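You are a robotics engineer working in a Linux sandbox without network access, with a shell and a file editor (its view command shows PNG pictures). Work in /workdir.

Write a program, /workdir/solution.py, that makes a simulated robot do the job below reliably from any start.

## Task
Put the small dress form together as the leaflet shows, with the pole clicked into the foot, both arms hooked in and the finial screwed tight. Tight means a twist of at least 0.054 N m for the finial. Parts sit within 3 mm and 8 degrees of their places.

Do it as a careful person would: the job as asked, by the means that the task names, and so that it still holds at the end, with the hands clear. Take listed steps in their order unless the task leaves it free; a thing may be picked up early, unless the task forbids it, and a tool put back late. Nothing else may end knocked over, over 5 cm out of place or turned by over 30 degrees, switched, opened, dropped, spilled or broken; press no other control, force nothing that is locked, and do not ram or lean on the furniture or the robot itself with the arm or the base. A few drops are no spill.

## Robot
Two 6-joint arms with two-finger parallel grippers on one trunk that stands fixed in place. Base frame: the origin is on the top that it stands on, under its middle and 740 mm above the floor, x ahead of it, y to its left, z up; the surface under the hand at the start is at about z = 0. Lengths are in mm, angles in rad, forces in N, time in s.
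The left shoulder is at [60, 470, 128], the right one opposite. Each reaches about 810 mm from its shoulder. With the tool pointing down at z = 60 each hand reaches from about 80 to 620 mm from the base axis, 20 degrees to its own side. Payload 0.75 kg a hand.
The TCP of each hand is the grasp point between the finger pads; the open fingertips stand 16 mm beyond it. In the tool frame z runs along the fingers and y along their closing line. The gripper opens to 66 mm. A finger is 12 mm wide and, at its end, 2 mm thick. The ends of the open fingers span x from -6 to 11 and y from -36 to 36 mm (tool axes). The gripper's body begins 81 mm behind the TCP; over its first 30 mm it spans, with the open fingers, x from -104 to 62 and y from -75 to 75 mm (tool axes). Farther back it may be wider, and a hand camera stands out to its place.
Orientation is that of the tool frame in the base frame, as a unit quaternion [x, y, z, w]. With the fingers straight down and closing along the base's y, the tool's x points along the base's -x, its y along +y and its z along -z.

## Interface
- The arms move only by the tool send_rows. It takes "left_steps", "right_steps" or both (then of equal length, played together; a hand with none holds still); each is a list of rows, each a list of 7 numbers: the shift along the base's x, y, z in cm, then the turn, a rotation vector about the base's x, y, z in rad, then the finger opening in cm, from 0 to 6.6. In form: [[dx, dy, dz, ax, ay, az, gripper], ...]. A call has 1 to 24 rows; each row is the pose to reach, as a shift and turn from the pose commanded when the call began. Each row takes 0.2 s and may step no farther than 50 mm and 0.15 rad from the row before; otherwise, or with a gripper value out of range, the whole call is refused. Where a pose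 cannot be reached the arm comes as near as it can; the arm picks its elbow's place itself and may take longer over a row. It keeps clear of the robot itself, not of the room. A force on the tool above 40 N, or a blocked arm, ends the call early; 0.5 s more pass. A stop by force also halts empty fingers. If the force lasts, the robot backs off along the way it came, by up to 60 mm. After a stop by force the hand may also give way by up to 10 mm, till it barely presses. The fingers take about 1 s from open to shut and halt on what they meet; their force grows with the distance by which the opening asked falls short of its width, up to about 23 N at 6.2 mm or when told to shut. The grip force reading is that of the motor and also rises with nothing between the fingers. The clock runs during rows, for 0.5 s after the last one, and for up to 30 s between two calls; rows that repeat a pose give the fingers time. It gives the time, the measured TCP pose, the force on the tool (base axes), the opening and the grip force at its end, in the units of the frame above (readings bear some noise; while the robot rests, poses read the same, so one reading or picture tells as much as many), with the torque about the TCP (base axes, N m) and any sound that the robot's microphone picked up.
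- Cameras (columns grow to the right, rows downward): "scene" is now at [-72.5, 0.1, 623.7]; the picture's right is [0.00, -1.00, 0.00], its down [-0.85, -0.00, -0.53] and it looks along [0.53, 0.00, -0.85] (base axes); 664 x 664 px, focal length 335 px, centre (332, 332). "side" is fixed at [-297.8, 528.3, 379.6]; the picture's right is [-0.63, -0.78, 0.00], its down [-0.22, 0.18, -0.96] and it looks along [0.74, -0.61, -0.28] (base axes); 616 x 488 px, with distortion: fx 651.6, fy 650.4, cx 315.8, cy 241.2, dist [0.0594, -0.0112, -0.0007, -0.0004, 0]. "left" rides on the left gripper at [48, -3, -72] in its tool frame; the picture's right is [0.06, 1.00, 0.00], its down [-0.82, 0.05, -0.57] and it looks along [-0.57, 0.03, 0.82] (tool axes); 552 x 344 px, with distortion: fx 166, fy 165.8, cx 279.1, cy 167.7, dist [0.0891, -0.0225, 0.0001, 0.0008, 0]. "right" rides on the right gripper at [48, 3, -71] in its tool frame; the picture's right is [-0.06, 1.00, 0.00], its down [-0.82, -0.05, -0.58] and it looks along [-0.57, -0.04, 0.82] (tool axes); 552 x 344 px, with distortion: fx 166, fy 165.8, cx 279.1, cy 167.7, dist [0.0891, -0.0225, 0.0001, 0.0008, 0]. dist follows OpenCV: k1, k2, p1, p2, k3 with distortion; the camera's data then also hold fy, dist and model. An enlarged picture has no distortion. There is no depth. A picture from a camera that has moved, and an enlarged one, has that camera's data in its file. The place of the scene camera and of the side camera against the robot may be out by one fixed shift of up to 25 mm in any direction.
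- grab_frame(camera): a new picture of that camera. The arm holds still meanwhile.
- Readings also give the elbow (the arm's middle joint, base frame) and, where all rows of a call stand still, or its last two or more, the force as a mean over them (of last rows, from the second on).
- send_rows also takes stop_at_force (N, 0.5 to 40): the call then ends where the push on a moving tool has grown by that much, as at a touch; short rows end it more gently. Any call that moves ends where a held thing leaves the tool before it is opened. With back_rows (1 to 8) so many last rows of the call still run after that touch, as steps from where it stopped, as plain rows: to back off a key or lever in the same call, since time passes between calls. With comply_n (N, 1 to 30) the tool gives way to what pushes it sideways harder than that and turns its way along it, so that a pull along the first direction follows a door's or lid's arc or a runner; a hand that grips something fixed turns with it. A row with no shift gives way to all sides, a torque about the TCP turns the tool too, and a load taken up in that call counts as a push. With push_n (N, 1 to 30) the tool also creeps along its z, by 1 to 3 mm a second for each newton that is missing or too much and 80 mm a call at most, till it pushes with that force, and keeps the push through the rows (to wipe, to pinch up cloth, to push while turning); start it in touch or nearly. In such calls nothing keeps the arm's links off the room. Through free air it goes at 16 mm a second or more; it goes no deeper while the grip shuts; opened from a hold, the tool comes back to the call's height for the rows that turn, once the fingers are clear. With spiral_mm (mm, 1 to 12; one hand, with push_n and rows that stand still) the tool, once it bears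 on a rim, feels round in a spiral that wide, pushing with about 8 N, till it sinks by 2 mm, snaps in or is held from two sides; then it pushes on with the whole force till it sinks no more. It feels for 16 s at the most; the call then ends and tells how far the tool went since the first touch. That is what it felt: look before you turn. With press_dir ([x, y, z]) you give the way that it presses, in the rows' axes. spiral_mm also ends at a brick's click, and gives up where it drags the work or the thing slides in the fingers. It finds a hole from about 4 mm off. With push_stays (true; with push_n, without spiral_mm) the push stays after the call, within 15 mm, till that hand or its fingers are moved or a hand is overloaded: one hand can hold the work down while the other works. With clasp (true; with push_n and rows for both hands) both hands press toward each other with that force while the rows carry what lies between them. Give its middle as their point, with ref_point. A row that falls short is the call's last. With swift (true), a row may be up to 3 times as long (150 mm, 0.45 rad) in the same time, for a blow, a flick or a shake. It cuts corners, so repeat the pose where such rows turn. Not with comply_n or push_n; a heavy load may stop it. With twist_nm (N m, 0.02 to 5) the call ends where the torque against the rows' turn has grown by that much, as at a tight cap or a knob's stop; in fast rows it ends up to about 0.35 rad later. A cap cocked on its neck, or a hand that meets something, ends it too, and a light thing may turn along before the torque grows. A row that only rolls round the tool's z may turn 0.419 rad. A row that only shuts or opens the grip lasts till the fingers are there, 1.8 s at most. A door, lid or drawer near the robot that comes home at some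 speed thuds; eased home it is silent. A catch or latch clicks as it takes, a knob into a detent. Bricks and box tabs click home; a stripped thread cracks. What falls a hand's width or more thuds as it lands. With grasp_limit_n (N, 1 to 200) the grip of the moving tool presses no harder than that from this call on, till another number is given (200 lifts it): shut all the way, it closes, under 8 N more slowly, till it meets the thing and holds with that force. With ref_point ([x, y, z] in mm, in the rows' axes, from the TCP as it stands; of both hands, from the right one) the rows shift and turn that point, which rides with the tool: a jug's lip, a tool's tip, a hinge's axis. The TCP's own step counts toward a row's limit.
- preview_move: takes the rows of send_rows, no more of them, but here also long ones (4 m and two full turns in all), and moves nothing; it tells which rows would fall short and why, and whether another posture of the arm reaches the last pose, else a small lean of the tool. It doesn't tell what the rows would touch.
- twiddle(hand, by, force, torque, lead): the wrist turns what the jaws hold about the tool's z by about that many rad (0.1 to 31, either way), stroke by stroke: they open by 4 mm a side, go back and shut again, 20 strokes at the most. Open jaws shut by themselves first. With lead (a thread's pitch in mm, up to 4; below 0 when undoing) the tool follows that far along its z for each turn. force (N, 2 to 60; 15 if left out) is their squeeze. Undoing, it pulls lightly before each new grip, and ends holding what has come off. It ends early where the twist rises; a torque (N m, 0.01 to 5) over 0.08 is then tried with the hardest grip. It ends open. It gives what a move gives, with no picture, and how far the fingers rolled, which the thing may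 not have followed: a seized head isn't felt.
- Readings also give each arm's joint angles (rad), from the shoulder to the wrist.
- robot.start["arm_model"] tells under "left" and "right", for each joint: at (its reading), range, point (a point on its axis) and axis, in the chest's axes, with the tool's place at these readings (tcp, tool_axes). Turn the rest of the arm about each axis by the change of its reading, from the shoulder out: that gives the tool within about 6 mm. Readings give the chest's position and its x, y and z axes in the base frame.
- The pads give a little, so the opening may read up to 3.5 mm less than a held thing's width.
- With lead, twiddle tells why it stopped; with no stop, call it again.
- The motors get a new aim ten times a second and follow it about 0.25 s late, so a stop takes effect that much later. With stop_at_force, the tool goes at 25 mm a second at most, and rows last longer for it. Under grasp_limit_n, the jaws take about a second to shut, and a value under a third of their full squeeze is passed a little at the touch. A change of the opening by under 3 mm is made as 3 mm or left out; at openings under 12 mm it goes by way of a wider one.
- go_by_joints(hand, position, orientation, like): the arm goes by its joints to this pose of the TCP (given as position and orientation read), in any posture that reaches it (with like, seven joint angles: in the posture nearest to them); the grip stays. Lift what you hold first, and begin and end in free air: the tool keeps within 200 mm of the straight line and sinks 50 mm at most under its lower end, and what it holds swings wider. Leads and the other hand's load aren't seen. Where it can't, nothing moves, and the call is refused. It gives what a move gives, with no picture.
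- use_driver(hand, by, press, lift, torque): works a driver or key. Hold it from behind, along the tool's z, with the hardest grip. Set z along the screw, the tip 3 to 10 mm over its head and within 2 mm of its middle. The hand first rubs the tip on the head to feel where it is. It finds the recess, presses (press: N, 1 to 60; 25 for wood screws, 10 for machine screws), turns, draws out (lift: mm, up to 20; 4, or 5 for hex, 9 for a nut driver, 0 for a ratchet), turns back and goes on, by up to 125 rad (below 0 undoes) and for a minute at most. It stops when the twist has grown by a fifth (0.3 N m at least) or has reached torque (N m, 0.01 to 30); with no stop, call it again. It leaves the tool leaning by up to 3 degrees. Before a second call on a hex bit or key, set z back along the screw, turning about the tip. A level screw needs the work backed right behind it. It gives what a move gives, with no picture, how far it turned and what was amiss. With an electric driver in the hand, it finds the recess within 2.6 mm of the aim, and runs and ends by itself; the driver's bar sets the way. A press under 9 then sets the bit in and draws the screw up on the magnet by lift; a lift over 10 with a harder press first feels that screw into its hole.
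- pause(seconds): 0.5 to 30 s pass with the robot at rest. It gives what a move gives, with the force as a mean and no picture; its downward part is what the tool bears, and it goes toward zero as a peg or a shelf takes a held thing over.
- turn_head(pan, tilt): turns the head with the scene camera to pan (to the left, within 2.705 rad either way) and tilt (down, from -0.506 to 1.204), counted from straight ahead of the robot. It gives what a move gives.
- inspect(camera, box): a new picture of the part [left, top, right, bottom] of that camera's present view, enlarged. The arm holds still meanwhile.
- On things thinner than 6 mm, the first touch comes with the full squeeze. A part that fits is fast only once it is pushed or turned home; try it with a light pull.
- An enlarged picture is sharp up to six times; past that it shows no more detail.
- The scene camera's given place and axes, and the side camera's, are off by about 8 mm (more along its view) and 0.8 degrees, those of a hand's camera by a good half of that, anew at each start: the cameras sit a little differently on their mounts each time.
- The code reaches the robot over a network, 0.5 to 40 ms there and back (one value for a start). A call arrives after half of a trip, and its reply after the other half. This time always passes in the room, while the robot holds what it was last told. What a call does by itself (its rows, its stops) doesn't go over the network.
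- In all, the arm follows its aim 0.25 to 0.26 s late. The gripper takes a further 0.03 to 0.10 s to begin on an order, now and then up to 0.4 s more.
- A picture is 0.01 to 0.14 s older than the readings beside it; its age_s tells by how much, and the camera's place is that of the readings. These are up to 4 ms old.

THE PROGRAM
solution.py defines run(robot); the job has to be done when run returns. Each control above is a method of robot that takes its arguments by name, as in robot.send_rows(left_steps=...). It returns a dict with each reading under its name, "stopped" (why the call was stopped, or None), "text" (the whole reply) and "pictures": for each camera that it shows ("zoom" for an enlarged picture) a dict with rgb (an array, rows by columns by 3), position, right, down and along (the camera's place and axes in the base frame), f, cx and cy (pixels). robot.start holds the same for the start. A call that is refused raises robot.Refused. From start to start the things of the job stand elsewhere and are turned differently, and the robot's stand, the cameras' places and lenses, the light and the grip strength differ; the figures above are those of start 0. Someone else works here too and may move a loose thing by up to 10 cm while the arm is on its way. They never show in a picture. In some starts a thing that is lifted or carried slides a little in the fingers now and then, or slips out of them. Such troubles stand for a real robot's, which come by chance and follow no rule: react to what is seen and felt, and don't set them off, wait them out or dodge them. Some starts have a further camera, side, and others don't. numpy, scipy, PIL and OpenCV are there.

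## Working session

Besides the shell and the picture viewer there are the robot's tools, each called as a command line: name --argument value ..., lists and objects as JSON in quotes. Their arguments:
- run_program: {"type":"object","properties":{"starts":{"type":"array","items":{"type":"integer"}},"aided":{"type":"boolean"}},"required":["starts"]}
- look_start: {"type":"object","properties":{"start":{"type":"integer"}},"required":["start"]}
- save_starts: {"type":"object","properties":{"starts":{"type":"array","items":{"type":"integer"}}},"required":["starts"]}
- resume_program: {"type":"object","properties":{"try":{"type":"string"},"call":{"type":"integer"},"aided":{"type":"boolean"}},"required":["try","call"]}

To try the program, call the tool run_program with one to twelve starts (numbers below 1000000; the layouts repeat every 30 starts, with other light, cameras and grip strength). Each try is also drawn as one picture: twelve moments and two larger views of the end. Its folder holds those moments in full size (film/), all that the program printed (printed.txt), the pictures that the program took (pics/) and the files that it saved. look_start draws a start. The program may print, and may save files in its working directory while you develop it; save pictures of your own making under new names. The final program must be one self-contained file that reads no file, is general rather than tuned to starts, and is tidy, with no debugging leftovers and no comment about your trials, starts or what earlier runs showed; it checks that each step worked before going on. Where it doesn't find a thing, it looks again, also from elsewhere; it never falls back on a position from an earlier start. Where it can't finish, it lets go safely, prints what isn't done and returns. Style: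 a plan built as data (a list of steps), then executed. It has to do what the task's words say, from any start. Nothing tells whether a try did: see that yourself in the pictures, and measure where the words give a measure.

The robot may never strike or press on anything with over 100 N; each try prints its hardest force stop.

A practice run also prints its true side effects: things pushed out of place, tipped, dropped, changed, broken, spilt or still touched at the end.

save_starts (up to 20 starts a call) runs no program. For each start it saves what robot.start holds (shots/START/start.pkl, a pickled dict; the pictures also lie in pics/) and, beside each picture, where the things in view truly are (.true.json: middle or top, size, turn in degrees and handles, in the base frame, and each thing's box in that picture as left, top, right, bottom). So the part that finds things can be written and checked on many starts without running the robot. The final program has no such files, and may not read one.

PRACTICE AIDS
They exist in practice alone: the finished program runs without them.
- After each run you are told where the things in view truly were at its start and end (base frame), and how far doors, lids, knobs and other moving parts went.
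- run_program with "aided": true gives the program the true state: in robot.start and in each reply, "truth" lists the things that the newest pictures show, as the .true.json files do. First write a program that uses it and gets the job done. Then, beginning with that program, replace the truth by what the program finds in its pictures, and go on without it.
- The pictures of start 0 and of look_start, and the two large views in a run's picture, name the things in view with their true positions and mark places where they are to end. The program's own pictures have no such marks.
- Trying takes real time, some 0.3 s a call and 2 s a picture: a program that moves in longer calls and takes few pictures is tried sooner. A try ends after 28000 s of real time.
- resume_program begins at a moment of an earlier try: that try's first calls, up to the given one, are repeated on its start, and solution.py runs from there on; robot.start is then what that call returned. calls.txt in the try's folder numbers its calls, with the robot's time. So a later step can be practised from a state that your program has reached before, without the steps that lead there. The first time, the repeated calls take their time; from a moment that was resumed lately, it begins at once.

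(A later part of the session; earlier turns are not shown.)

```bash
cd /workdir && ls && wc -l src/*
```

```text
__pycache__
build.py
d_show.py
dev.py
devc.py
drops_71_d10.pkl
drops_odd.pkl
drops_odd1.pkl
drops_odd2.pkl
drops_usual.pkl
e1.py
ed.py
exp1.py
exp10.py
exp11.py
exp12.py
exp13.py
exp2.py
exp3.py
exp4.py
exp5.py
exp6.py
exp7.py
exp8.py
exp9.py
expd.py
final.py
full.py
grid.pkl
kin.py
lg.sh
lib.py
m1.png
m2.png
m3.png
m_odd1.png
m_odd2.png
mk.sh
mont.py
o1.txt
o2.txt
off.py
ov.sh
pics
plot.py
rec.py
runs
shots
snap
solution.py
src
src_ctx4
src_ctx7a
src_ctx9a
start0
t1.py
t10.py
t11.py
t12.py
t13.py
t14.py
t15.py
t16.py
t17.py
t2.py
t3.py
t4.py
t5.py
t6.py
t7.py
t8.py
t9.py
t_dplan.py
t_drop.py
t_fin.py
t_find.py
t_grid.py
t_hand.py
t_kin.py
t_multi.py
t_orbit.py
t_plan.py
t_route.py
t_route2.py
t_shape.py
t_slip.py
t_spots.py
t_views.py
truth.py
usual.txt
views0.pkl
   100 src/a_base.py
    93 src/b_view.py
   140 src/c_grid.py
   242 src/d_shape.py
   165 src/e_parts.py
   161 src/f_arm.py
   157 src/g_space.py
   184 src/h_rig.py
   190 src/i_find.py
   212 src/j_bench.py
   219 src/k_plan.py
   373 src/l_work.py
   259 src/m_build.py
    51 src/n_run.py
  2546 total
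```

```bash
cd /workdir && cat src/a_base.py src/b_view.py src/c_grid.py src/d_shape.py
```

```text
"""Puts the small dress form together: pole, stem, four body blocks, two arms, neck, plate, finial.

The arms are soft and read their own place badly, so everything is measured by sight. The grid on the
project board is the common frame ("world") of all cameras; known shapes are fitted to picture edges.
Lengths are in mm, angles in rad. A pose is a 4 x 4 matrix.
"""
import copy
from itertools import product

import cv2
import numpy as np
from scipy.ndimage import gaussian_filter1d
from scipy.spatial import ConvexHull
from scipy.spatial.transform import Rotation

DEG = np.pi / 180
EX, EY, EZ = np.eye(3)
BOARD_TOP = 9.0


class Trouble(Exception):
    """A step that did not work."""


# ---------------------------------------------------------------- geometry

def rot(vector):
    return cv2.Rodrigues(np.asarray(vector, float))[0]


def rotvec(matrix):
    return Rotation.from_matrix(matrix[:3, :3]).as_rotvec()


def pose(position=(0, 0, 0), rotation=None):
    out = np.eye(4)
    out[:3, 3] = position
    if rotation is not None:
        out[:3, :3] = rotation
    return out


def inv(p):
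    return pose(-p[:3, :3].T @ p[:3, 3], p[:3, :3].T)


def apply(p, points):
    return np.asarray(points, float) @ p[:3, :3].T + p[:3, 3]


def nudge(p, step):
    """The pose shifted by step[:3] and turned about its own origin by step[3:], in outer axes."""
    return pose(p[:3, 3] + step[:3], rot(step[3:]) @ p[:3, :3])


def gap(a, b):
    """The step that nudges pose b to pose a."""
    return np.r_[a[:3, 3] - b[:3, 3], rotvec(a[:3, :3] @ b[:3, :3].T)]


def shifted(p, shift):
    return pose(p[:3, 3] + shift, p[:3, :3])


def upright(position, yaw):
    return pose(position, rot(EZ * yaw))


def aimed(position, azimuth, lean, roll=0.0):
    """Tool pose whose fingers lean from straight down toward an azimuth; at roll 0 its camera is beneath."""
    return pose(position, rot(EZ * azimuth) @ rot(EY * (np.pi - lean)) @ rot(EZ * roll))


def backed(tool, distance):
    return shifted(tool, -distance * tool[:3, 2])


def yaw_of(p):
    return np.arctan2(p[1, 0] - p[0, 1], p[0, 0] + p[1, 1])


def lean_of(p):
    return np.arccos(np.clip(p[2, 2], -1, 1))


def wrap(angle, period=2 * np.pi):
    return (angle + period / 2) % period - period / 2


def norm(v):
    return np.linalg.norm(v, axis=-1)


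def unit(v):
    return v / np.maximum(norm(v), 1e-12)[..., None]


def spread(shift, turn):
    """Standard deviations of a pose: mm and degrees, each one number or three."""
    return np.r_[np.ones(3) * shift, np.ones(3) * turn * DEG]
# ---------------------------------------------------------------- pictures

class View:
    """A picture without distortion and the pose of its camera (right, down, along) in the world."""

    def __init__(self, picture, camera):
        self.rgb = np.asarray(picture["rgb"], np.float32)
        self.f = float(picture["f"])
        self.centre = np.array([picture["cx"], picture["cy"]], float) - 0.5
        if "dist" in picture:
            lens = [np.array([[self.f, 0, self.centre[0]], [0, fy, self.centre[1]], [0, 0, 1]])
                    for fy in (picture["fy"], self.f)]
            self.rgb = cv2.undistort(self.rgb, lens[0], np.array(picture["dist"], float), None, lens[1])
        self.size = np.array(self.rgb.shape[1::-1])
        self.camera = camera
        self.log = np.log(cv2.GaussianBlur(self.rgb, (0, 0), 0.6) + 12)

    def coarse(self, point, grain):
        """The view with pixels that cover at least so many mm at a point."""
        size = np.round(self.size * min(1.0, self.depth(point) / self.f / grain)).astype(int)
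        rgb, (cx, cy) = cv2.resize(self.rgb, size, interpolation=cv2.INTER_AREA), (self.centre + 0.5) * size / self.size
        return View({"rgb": rgb, "f": self.f * size[0] / self.size[0], "cx": cx, "cy": cy}, self.camera)

    def project(self, points):
        local = apply(inv(self.camera), points)
        return self.f * local[..., :2] / np.maximum(local[..., 2:], 1e-3) + self.centre

    def rays(self, pixels):
        xy = (np.asarray(pixels, float) - self.centre) / self.f
        return np.concatenate([xy, np.ones_like(xy[..., :1])], -1) @ self.camera[:3, :3].T

    def on_level(self, pixels, z):
        rays, eye = self.rays(pixels), self.camera[:3, 3]
        return eye + rays * ((z - eye[2]) / np.minimum(rays[..., 2:], -1e-6))

    def inside(self, pixels, margin=2):
        return np.all((pixels >= margin) & (pixels < self.size - 1 - margin), axis=-1)

    def sees(self, points, margin=2):
        return self.inside(self.project(points), margin) & (self.depth(points) > 10)

    def depth(self, points):
        return (points - self.camera[:3, 3]) @ self.camera[:3, 2]

    def frame(self, points, tangents):
        """Pixels of points on an edge, and the unit tangents and normals of the edge in the picture."""
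        pixels = self.project(points)
        along = unit(self.project(points + 0.05 * tangents) - pixels)
        return pixels, along, np.stack([along[:, 1], -along[:, 0]], -1)

    def slopes(self, points, normals):
        """How far pixels move along their normals for each mm that their points move in the world."""
        local = apply(inv(self.camera), points)
        z = local[:, 2:]
        rows = np.c_[normals, -np.sum(normals * local[:, :2], 1, keepdims=True) / z] * self.f / z
        return rows @ self.camera[:3, :3].T


def sample(image, pixels):
    if not len(pixels):
        return np.zeros(pixels.shape[:-1] + image.shape[2:], np.float32)
    flat = np.clip(pixels, -1e4, 1e4).reshape(len(pixels), -1, 2).astype(np.float32)
    out = cv2.remap(image, flat[..., 0], flat[..., 1], cv2.INTER_LINEAR, borderMode=cv2.BORDER_REPLICATE)
    return out.reshape(pixels.shape[:-1] + image.shape[2:])


def strips(image, pixels, along, normals, offsets, half_length):
    """Profiles of an image across an edge, each a mean over a short piece of it."""
    lengths = np.linspace(-1, 1, 7)[None, :] * np.reshape(half_length, (-1, 1))
    grid = (pixels[:, None, None] + offsets[None, :, None, None] * normals[:, None, None]
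            + lengths[:, None, :, None] * along[:, None, None])
    return sample(image, grid).mean(2)


def peaks(profiles, offsets, preference):
    """Offset and height of the best local maximum in each profile."""
    middle = profiles[:, 1:-1]
    is_peak = (middle >= profiles[:, :-2]) & (middle > profiles[:, 2:])
    at = np.argmax(np.where(is_peak, middle * preference[..., 1:-1], -1e9), 1) + 1
    row = np.arange(len(at))
    a, b, c = profiles[row, at - 1], profiles[row, at], profiles[row, at + 1]
    fine = np.clip(0.5 * (a - c) / np.minimum(a - 2 * b + c, -1e-9), -1, 1)
    return offsets[at] + fine * (offsets[1] - offsets[0]), np.where(is_peak[row, at - 1], b, 0)


def solve_step(rows, misses, sigma, offset, information):
    """One robust least-squares step with a prior; gives the step and the information gained."""
    step = np.zeros(rows.shape[1])
    for scale in (6, 3, 1.5, 1.5):
        weights = 1 / (1 + ((misses - rows @ step) / (scale * sigma)) ** 2) ** 2 / sigma ** 2
        gained = rows.T @ (rows * weights[:, None])
        step = np.linalg.solve(gained + information, rows.T @ (weights * misses) - information @ offset)
    return step, gained
# ---------------------------------------------------------------- the board's grid

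GRID_STEP = 50.0
BOARD_X, BOARD_Y = (-170.0, 350.0), (-350.0, 350.0)


def line_image(view):
    """Thin bright lines on the dull board; zero near strong edges and on other colours."""
    grey = view.log.mean(2)
    ridge = grey - cv2.GaussianBlur(grey, (0, 0), 2.2)
    calm = cv2.medianBlur(view.log, 5)
    level = calm.mean(2)
    kernel = np.ones((7, 7), np.uint8)
    contrast = cv2.dilate(level, kernel) - cv2.erode(level, kernel)
    warmth = calm[..., 0] - calm[..., 2]
    board = (contrast < 0.16) & (level > 3.9) & (level < 5.3) & (warmth > -0.1) & (warmth < 0.45)
    board = cv2.erode(board.astype(np.uint8), np.ones((3, 3), np.uint8))
    return np.clip(ridge, -0.05, 0.08) * board, board


def over_board(points, margin=0.0):
    return ((points[..., 0] > BOARD_X[0] - margin) & (points[..., 0] < BOARD_X[1] + margin)
            & (np.abs(points[..., 1]) < BOARD_Y[1] + margin))


def board_shift(view, ticks):
    """The shift of the camera (x and y among ticks) that lays the board's rim on its edge in the picture."""
    along_x, along_y = (np.arange(low + 10, high, 10) for low, high in (BOARD_X, BOARD_Y))
    rim = [(x, y, side, 0) for x, side in zip(BOARD_X, (-1, 1)) for y in along_y]
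    rim = np.array(rim + [(x, y, 0, side) for y, side in zip(BOARD_Y, (-1, 1)) for x in along_x])
    level = view.log.mean(2)

    def contrast(shift):
        outer, inner = (np.c_[rim[:, :2] - shift[:2] + way * rim[:, 2:], np.full(len(rim), 5)] for way in (14, -14))
        step = sample(level, view.project(outer)) - sample(level, view.project(inner))
        return np.sum(np.clip(step, -0.2, 0.5) * (view.sees(outer) & view.sees(inner)))

    return max((np.array([x, y, 0]) for x in ticks for y in ticks), key=contrast)


def sharpest_turn(rays, weights, family, reach, bin_width):
    """The turn (about the family's axis and z) that gathers the pixels of one family of lines best."""
    def score(about_axis, about_z):
        turned = rays @ rot(np.eye(3)[family] * about_axis + EZ * about_z).T.astype(np.float32)
        angle = np.arctan2(turned[:, family], -turned[:, 2])
        counts = np.bincount(((angle + 3.2) / bin_width).astype(int), weights)
        broad = gaussian_filter1d(counts, 5)
        return np.sum((gaussian_filter1d(counts, 0.7) - broad) ** 2 / (broad + 3 * weights.mean()))

    best = np.zeros(2)
    for width, step in ((reach, 0.6 * DEG), (0.6 * DEG, 0.15 * DEG)):
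        ticks = np.arange(-np.ceil(width / step), np.ceil(width / step) + 1) * step
        best = max((best + (a, b) for a in ticks for b in ticks), key=lambda t: score(*t))
    return best


def seek_grid(view, lines, reach):
    """Rough camera pose from the directions, spacing and phase of the grid, up to whole squares."""
    rows, columns = np.nonzero(lines > 0.012)
    pixels = np.c_[columns, rows]
    near = over_board(view.on_level(pixels, BOARD_TOP), 60)
    if near.sum() < 300:
        return None
    pixels, weights = pixels[near], lines[rows, columns][near]
    keep = np.argsort(-weights)[:6000]
    pixels, weights = pixels[keep], weights[keep]
    rays = view.rays(pixels).astype(np.float32)
    (rx, rz0), (ry, rz1) = (sharpest_turn(rays, weights, k, reach, 1.0 / view.f) for k in (0, 1))
    x_axis, y_axis = rot([0, ry, rz1]).T @ EX, rot([rx, 0, rz0]).T @ EY
    u, _, vt = np.linalg.svd(np.array([x_axis, y_axis, np.cross(x_axis, y_axis)]))
    turn = u @ vt
    rays = rays @ turn.T
    slope = rays[:, :2] / np.maximum(-rays[:, 2:], 1e-3)
    eye = view.camera[:3, 3]
    found = []
    for height in (eye[2] - BOARD_TOP) + np.arange(-22, 22.1, 0.5):
        total, shift = 0.0, []
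        for k in (0, 1):
            phase = (eye[k] + height * slope[:, k]) % GRID_STEP
            counts = np.bincount((phase * 2).astype(int) % 100, weights, 100)
            counts = gaussian_filter1d(counts, 1.5, mode="wrap")
            total += counts.max()
            shift.append(-wrap((np.argmax(counts) + 0.5) / 2, GRID_STEP))
        found.append((total, eye[0] + shift[0], eye[1] + shift[1], height + BOARD_TOP))
    return pose(max(found)[1:], turn @ view.camera[:3, :3])


def grid_pieces():
    points, tangents = [], []
    for x in np.arange(-150, 301, GRID_STEP):
        for y in np.arange(-325, 326, 10.0):
            points.append((x, y, BOARD_TOP))
            tangents.append(EY)
    for y in np.arange(-300, 301, GRID_STEP):
        for x in np.arange(-145, 326, 10.0):
            points.append((x, y, BOARD_TOP))
            tangents.append(EX)
    return np.array(points), np.array(tangents)


GRID_POINTS, GRID_TANGENTS = grid_pieces()


def track_grid(views, camera, sigma, reaches=(4, 3, 2, 1.5)):
    """Camera pose that lays the grid on its lines in views taken from one place.

    Gives the pose, its information matrix, and the number and share of line pieces that were found.
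    """
    images = [line_image(v) for v in views]
    prior, information = camera, np.diag(1 / sigma ** 2)
    gained, count, share = np.zeros((6, 6)), 0, 0.0
    for reach in reaches:
        rows, misses, tried = [], [], 0
        offsets = np.arange(-reach - 0.5, reach + 0.6, 0.5)
        for view, (lines, board) in zip(views, images):
            view.camera = camera
            pixels, along, normals = view.frame(GRID_POINTS, GRID_TANGENTS)
            seen = view.inside(pixels, 6) & (view.depth(GRID_POINTS) > 20)
            seen[seen] = board[tuple(np.round(pixels[seen]).astype(int).T[::-1])] > 0
            if not seen.any():
                continue
            points, pixels, along, normals = GRID_POINTS[seen], pixels[seen], along[seen], normals[seen]
            half = norm(view.project(points + 4 * GRID_TANGENTS[seen]) - pixels)
            miss, height = peaks(strips(lines, pixels, along, normals, offsets, half), offsets,
                                 np.ones_like(offsets))
            good = height > 0.012
            tried += len(good)
            slopes = view.slopes(points[good], normals[good])
            rows.append(-np.c_[slopes, np.cross(points[good] - camera[:3, 3], slopes)])
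            misses.append(miss[good])
        if sum(map(len, misses)) < 12:
            return prior, np.zeros((6, 6)), 0, 0.0
        rows, misses = np.concatenate(rows), np.concatenate(misses)
        step, gained = solve_step(rows, misses, 0.4, gap(camera, prior), information)
        camera = nudge(camera, step)
        count = int(np.sum(np.abs(misses - rows @ step) < 0.6))
        share = count / tried
    for view in views:
        view.camera = camera
    return camera, gained, count, share
# ---------------------------------------------------------------- shapes and their edges

REACHES = (4, 2.5, 1.5, 0.8, 0.5)


class Hull:
    """A convex body as half-spaces."""

    def __init__(self, corners):
        self.corners = np.asarray(corners, float)
        planes = ConvexHull(self.corners).equations
        self.planes = planes[np.unique(np.round(planes, 3), axis=0, return_index=True)[1]]
        self.low, self.high = self.corners.min(0), self.corners.max(0)

    def at(self, p):
        moved = copy.copy(self)
        normals = self.planes[:, :3] @ p[:3, :3].T
        moved.planes = np.c_[normals, self.planes[:, 3] - normals @ p[:3, 3]]
        moved.corners = apply(p, self.corners)
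        moved.low, moved.high = moved.corners.min(0), moved.corners.max(0)
        return moved

    def skin(self, spacing):
        """Points on the surface: the corners, and others about so far apart."""
        first, second = np.triu_indices(len(self.corners), 1)
        share = np.linspace(0, 1, int(2 * norm(self.high - self.low) / spacing) + 2)[:, None, None]
        points = (self.corners[first] * share + self.corners[second] * (1 - share)).reshape(-1, 3)
        depth = np.sort(points @ self.planes[:, :3].T + self.planes[:, 3], 1)[:, -3:]
        points = points[np.argsort(-np.sum(depth > -0.05, 1), kind="stable")[:np.sum(depth[:, 2] > -0.05)]]
        return np.unique(np.vstack([self.corners, points[np.unique(points // spacing, axis=0, return_index=True)[1]]]),
                         axis=0)

    def distance(self, points):
        """Never more than the true distance; below zero inside."""
        return (points @ self.planes[:, :3].T + self.planes[:, 3]).max(-1)

    def in_way(self, eye, points):
        """Whether the body may stand between the eye and any of the points."""
        middle, reach = (self.low + self.high) / 2 - eye, norm(self.high - self.low) / 2 + 1
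        rays = unit(points - eye)
        return norm(middle - np.maximum(rays @ middle, 0)[:, None] * rays).min() < reach

    def hides(self, eye, points, grow):
        start = self.planes[:, :3] @ eye + self.planes[:, 3] - grow
        rate = (points - eye) @ self.planes[:, :3].T
        cross = -start / np.where(np.abs(rate) < 1e-9, 1e-9, rate)
        enter = np.where(rate < 0, cross, 0).max(1)
        leave = np.where(rate >= 0, cross, 1).min(1)
        return np.maximum(enter, 0) < np.minimum(leave, 1)


def box(x, y, z):
    return Hull([(a, b, c) for a in x for b in y for c in z])


def ring(z, a, b, count, flats=(0, 0)):
    """Corners of an ellipse (of a rectangle, if four) that straight sides of these half lengths draw apart."""
    angles = (np.arange(count) + 0.5) * 2 * np.pi / count
    ways = np.c_[np.cos(angles), np.sin(angles)] * (np.sqrt(2) if count == 4 else 1)
    return np.c_[ways * (a, b) + np.sign(ways) * flats, np.full(count, z)]


def cylinder(centre, radius, low, high):
    return Hull(np.vstack([ring(z, radius * 1.04, radius * 1.04, 12) for z in (low, high)]) + [*centre[:2], 0])


def cuts(length):
    return max(1, int(round(length / 2.5)))


class Shape:
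    """A rigid thing as convex hulls and as the edge pieces that a picture can show of it.

    Each piece has a point, a tangent, the normals of the two faces that meet there, the way to its
    darker side (or zeros), whether it shows also inside the outline, and a weight.
    """

    def __init__(self):
        self.pieces, self.hulls = np.zeros((0, 17)), []

    def edge(self, place, start, end, normals, dark=(0, 0, 0), sharp=True, weight=1.0):
        count, turn = cuts(norm(end - start)), place[:3, :3]
        rest = np.r_[turn @ unit(end - start), turn @ normals[0], turn @ normals[1], turn @ dark, sharp, weight]
        points = apply(place, start + (np.arange(count)[:, None] + 0.5) / count * (end - start))
        self.pieces = np.vstack([self.pieces, np.c_[points, np.tile(rest, (count, 1))]])

    def loft(self, rings, count=48, place=np.eye(4), rims=(0.5, 1.0), flats=(0, 0)):
        """A body through rings (z, half length, half width); rims weighs its two edges (None: rounded)."""
        corners = np.array([ring(*r, count, flats) for r in rings])
        after = np.roll(corners, -1, 1)
        faces = unit(np.cross(after[1:] - corners[:-1], corners[1:] - after[:-1]))
        faces = np.concatenate([np.tile(-EZ, (1, count, 1)), faces, np.tile(EZ, (1, count, 1))])
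        for k in range(len(rings)):
            rim = {0: rims[0], len(rings) - 1: rims[1]}.get(k)
            for i in range(count):
                if rim != 0:
                    self.edge(place, corners[k, i], after[k, i], (faces[k, i], faces[k + 1, i]),
                              sharp=rim is not None, weight=rim or 1.0)
                if k:
                    self.edge(place, corners[k - 1, i], corners[k, i], (faces[k, i - 1], faces[k, i]), sharp=False)
        self.hulls.append(Hull(apply(place, np.vstack([ring(*r, min(count, 16), flats) for r in rings]))))
        return self

    def band(self, rings, low, high, count=48, place=np.eye(4)):
        """A dark band round a loft."""
        z, a, b = np.array(rings, float).T
        for level, dark in ((low, EZ), (high, -EZ)):
            here, above = (ring(h, np.interp(h, z, a), np.interp(h, z, b), count) for h in (level, level + 0.1))
            for i in range(count):
                normal = unit(np.cross(here[i] - here[i - 1], above[i] - here[i]))
                self.edge(place, here[i - 1], here[i], (normal, normal), dark)
        return self

    def seams(self, rings):
        """Dark lines up the two broad sides of a loft."""
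        (low, _, wide), (high, _, narrow) = rings[0], rings[-1]
        for y in (1, -1):
            normal = unit(np.array([0, y * (high - low), wide - narrow]))
            for x in (0.5, -0.5):
                ends = np.array([(x, y * (wide + 0.2), low), (x, y * (narrow + 0.2), high)])
                self.edge(np.eye(4), *ends, (normal, normal), -2 * x * EX, weight=2.0)
        return self

    def hole(self, x, z, width, facing=1, count=4):
        corners = ring(z, width / 2, width / 2, count)
        for i in range(count):
            inward = -unit((corners[i - 1] + corners[i]) * (1, 1, 0))
            self.edge(pose((x, 0, 0)), corners[i - 1], corners[i], (facing * EZ,) * 2, inward, weight=2.0)
        return self

    def add(self, other, place):
        ways = (other.pieces[:, 3:15].reshape(-1, 3) @ place[:3, :3].T).reshape(-1, 12)
        self.pieces = np.vstack([self.pieces, np.c_[apply(place, other.pieces[:, :3]), ways, other.pieces[:, 15:]]])
        self.hulls += [hull.at(place) for hull in other.hulls]

    def showing(self, eye):
        """Which pieces show from an eye given in the shape's own frame."""
        points = self.pieces[:, :3]
        first, second = (np.sum(self.pieces[:, k:k + 3] * (eye - points), 1) / norm(eye - points) for k in (6, 9))
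        outline = (first > 0) != (second > 0)
        shows = np.where(self.pieces[:, 15] > 0, np.maximum(first, second) > 0.12, outline)
        if len(self.hulls) > 1:
            for hull in self.hulls:
                shows[shows] = ~hull.hides(eye, points[shows], -0.4)
        return shows


def seen_pieces(shape, place, view, blockers):
    """Indices, world points, tangents and dark sides of the pieces that a view can show."""
    eye = view.camera[:3, 3]
    index = np.nonzero(shape.showing(apply(inv(place), eye)))[0]
    points = apply(place, shape.pieces[index, :3])
    keep = view.sees(points, 4)
    for hull in blockers:
        if keep.any() and hull.distance(eye) > 6 and hull.in_way(eye, points[keep]):
            keep[keep] = ~hull.hides(eye, points[keep], 0.7)
    pieces, turn = shape.pieces[index[keep]], place[:3, :3].T
    return index[keep], points[keep], pieces[:, 3:6] @ turn, pieces[:, 12:15] @ turn


def find_edges(view, points, tangents, dark, reach):
    """For each piece the picture's normal, the offset of the best edge along it, and its strength."""
    pixels, along, normals = view.frame(points, tangents)
    scale = view.f / view.depth(points)
    step = max(0.5, reach / 14)
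    offsets = np.arange(-np.ceil(reach / step) - 3, np.ceil(reach / step) + 4) * step
    profile = strips(view.rgb, pixels, along, normals, offsets, np.clip(0.9 * scale, 1, 5))
    slope = gaussian_filter1d(profile, 1.6, axis=1, order=1, mode="nearest") / step
    level = gaussian_filter1d(profile.mean(2), 5, axis=1, mode="nearest") + 30
    side = np.sign(np.sum(view.slopes(points, normals) * dark, 1))[:, None]
    strength = norm(slope) / np.sqrt(3) * (side * slope.mean(2) <= 0)
    preference = np.exp(-(offsets / reach) ** 2) / level / np.sqrt(strength / level + 0.02)
    miss, height = peaks(strength, offsets, preference)
    return normals, miss, height * step * 2 / level.mean(1)


def outline_shift(view, things, blockers, ticks):
    """The shift of the camera (x and y among ticks) that lays the edges of things on those in the picture."""
    seen = [seen_pieces(thing.shape, thing.place, view, blockers)[1:3] for thing in things]
    points, tangents = (np.vstack(column) for column in zip(*seen))
    level = cv2.GaussianBlur(view.log.mean(2), (0, 0), 1.2)
    slope = np.stack(np.gradient(level)[::-1], -1)

    def score(shift):
        pixels, _, normals = view.frame(points - shift, tangents)
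        return np.minimum(np.abs(np.sum(sample(slope, pixels) * normals, 1)), 0.08).sum()

    return max((np.array([x, y, 0]) for x in ticks for y in ticks), key=score)


class Fit:
    """A fitted pose, the share of the expected edges that were there, their number, and the pose's spread.

    Shifts tells for each view by how much things seem moved in it.
    """

    def __init__(self, place, share, count, sigma, shifts):
        self.place, self.share, self.count, self.sigma, self.shifts = place, share, count, sigma, shifts
        self.evidence = count * (2 - 1 / max(share, 0.1))


def fit_shapes(bodies, views, blockers=(), reaches=REACHES, slack=0.3):
    """Poses that lay the edges of bodies (shape, guess, sigma) on those in the views, within reaches (mm).

    Each camera may stand off its given place by about slack (mm).
    """
    places, shifts, first_shift = [guess for _, guess, _ in bodies], np.zeros((len(views), 3)), 6 * len(bodies)
    sigma = np.r_[np.concatenate([body[2] for body in bodies]), np.repeat(np.ones(len(views)) * slack, 3)]
    information = np.diag(sigma ** -2.0)
    for reach in reaches:
        rows, tried = [np.zeros((0, len(sigma)))], np.zeros(len(bodies))
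        misses, noises, owners, marks = [[]], [[]], [[]], [[]]
        hulls = [[hull.at(place) for hull in body[0].hulls] for body, place in zip(bodies, places)]
        for b, (shape, _, _) in enumerate(bodies):
            hiding = [*blockers, *(hull for k, some in enumerate(hulls) if k != b for hull in some)]
            for k, view in enumerate(views):
                index, points, tangents, dark = seen_pieces(shape, shifted(places[b], shifts[k]), view, hiding)
                if len(index) < 3:
                    continue
                scale = view.f / view.depth(points)
                normals, miss, strength = find_edges(view, points, tangents, dark, max(1.5, reach * scale.mean()))
                good = strength > 0.012
                slopes = view.slopes(points[good], normals[good])
                row = np.zeros((good.sum(), len(sigma)))
                row[:, 6 * b:6 * b + 6] = np.c_[slopes, np.cross(points[good] - places[b][:3, 3], slopes)]
                row[:, first_shift + 3 * k:first_shift + 3 * k + 3] = slopes
                noise = np.hypot(0.35, 0.12 * scale[good] * max(1, reach)) * np.sqrt(1 + 0.03 / strength[good])
                rows.append(row)
                misses.append(miss[good])
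                noises.append(noise / np.sqrt(shape.pieces[index[good], 16]))
                owners.append(np.full(good.sum(), b))
                marks.append(np.minimum(strength[good] / 0.07, 1))
                tried[b] += len(index)
        rows, misses, noises, owners, marks = map(np.concatenate, (rows, misses, noises, owners, marks))
        offset = np.r_[np.concatenate([gap(place, body[1]) for body, place in zip(bodies, places)]), shifts.ravel()]
        step, gained = solve_step(rows, misses, noises, offset, information)
        places = [nudge(place, step[6 * b:6 * b + 6]) for b, place in enumerate(places)]
        shifts = shifts + step[first_shift:].reshape(-1, 3)
    counts = np.bincount(owners.astype(int), marks * (np.abs(misses - rows @ step) < 2 * noises), len(bodies))
    left = np.sqrt(np.diag(np.linalg.inv(gained + information)))
    return [Fit(place, counts[b] / max(tried[b], 1), counts[b], left[6 * b:6 * b + 6], shifts)
            for b, place in enumerate(places)]
```

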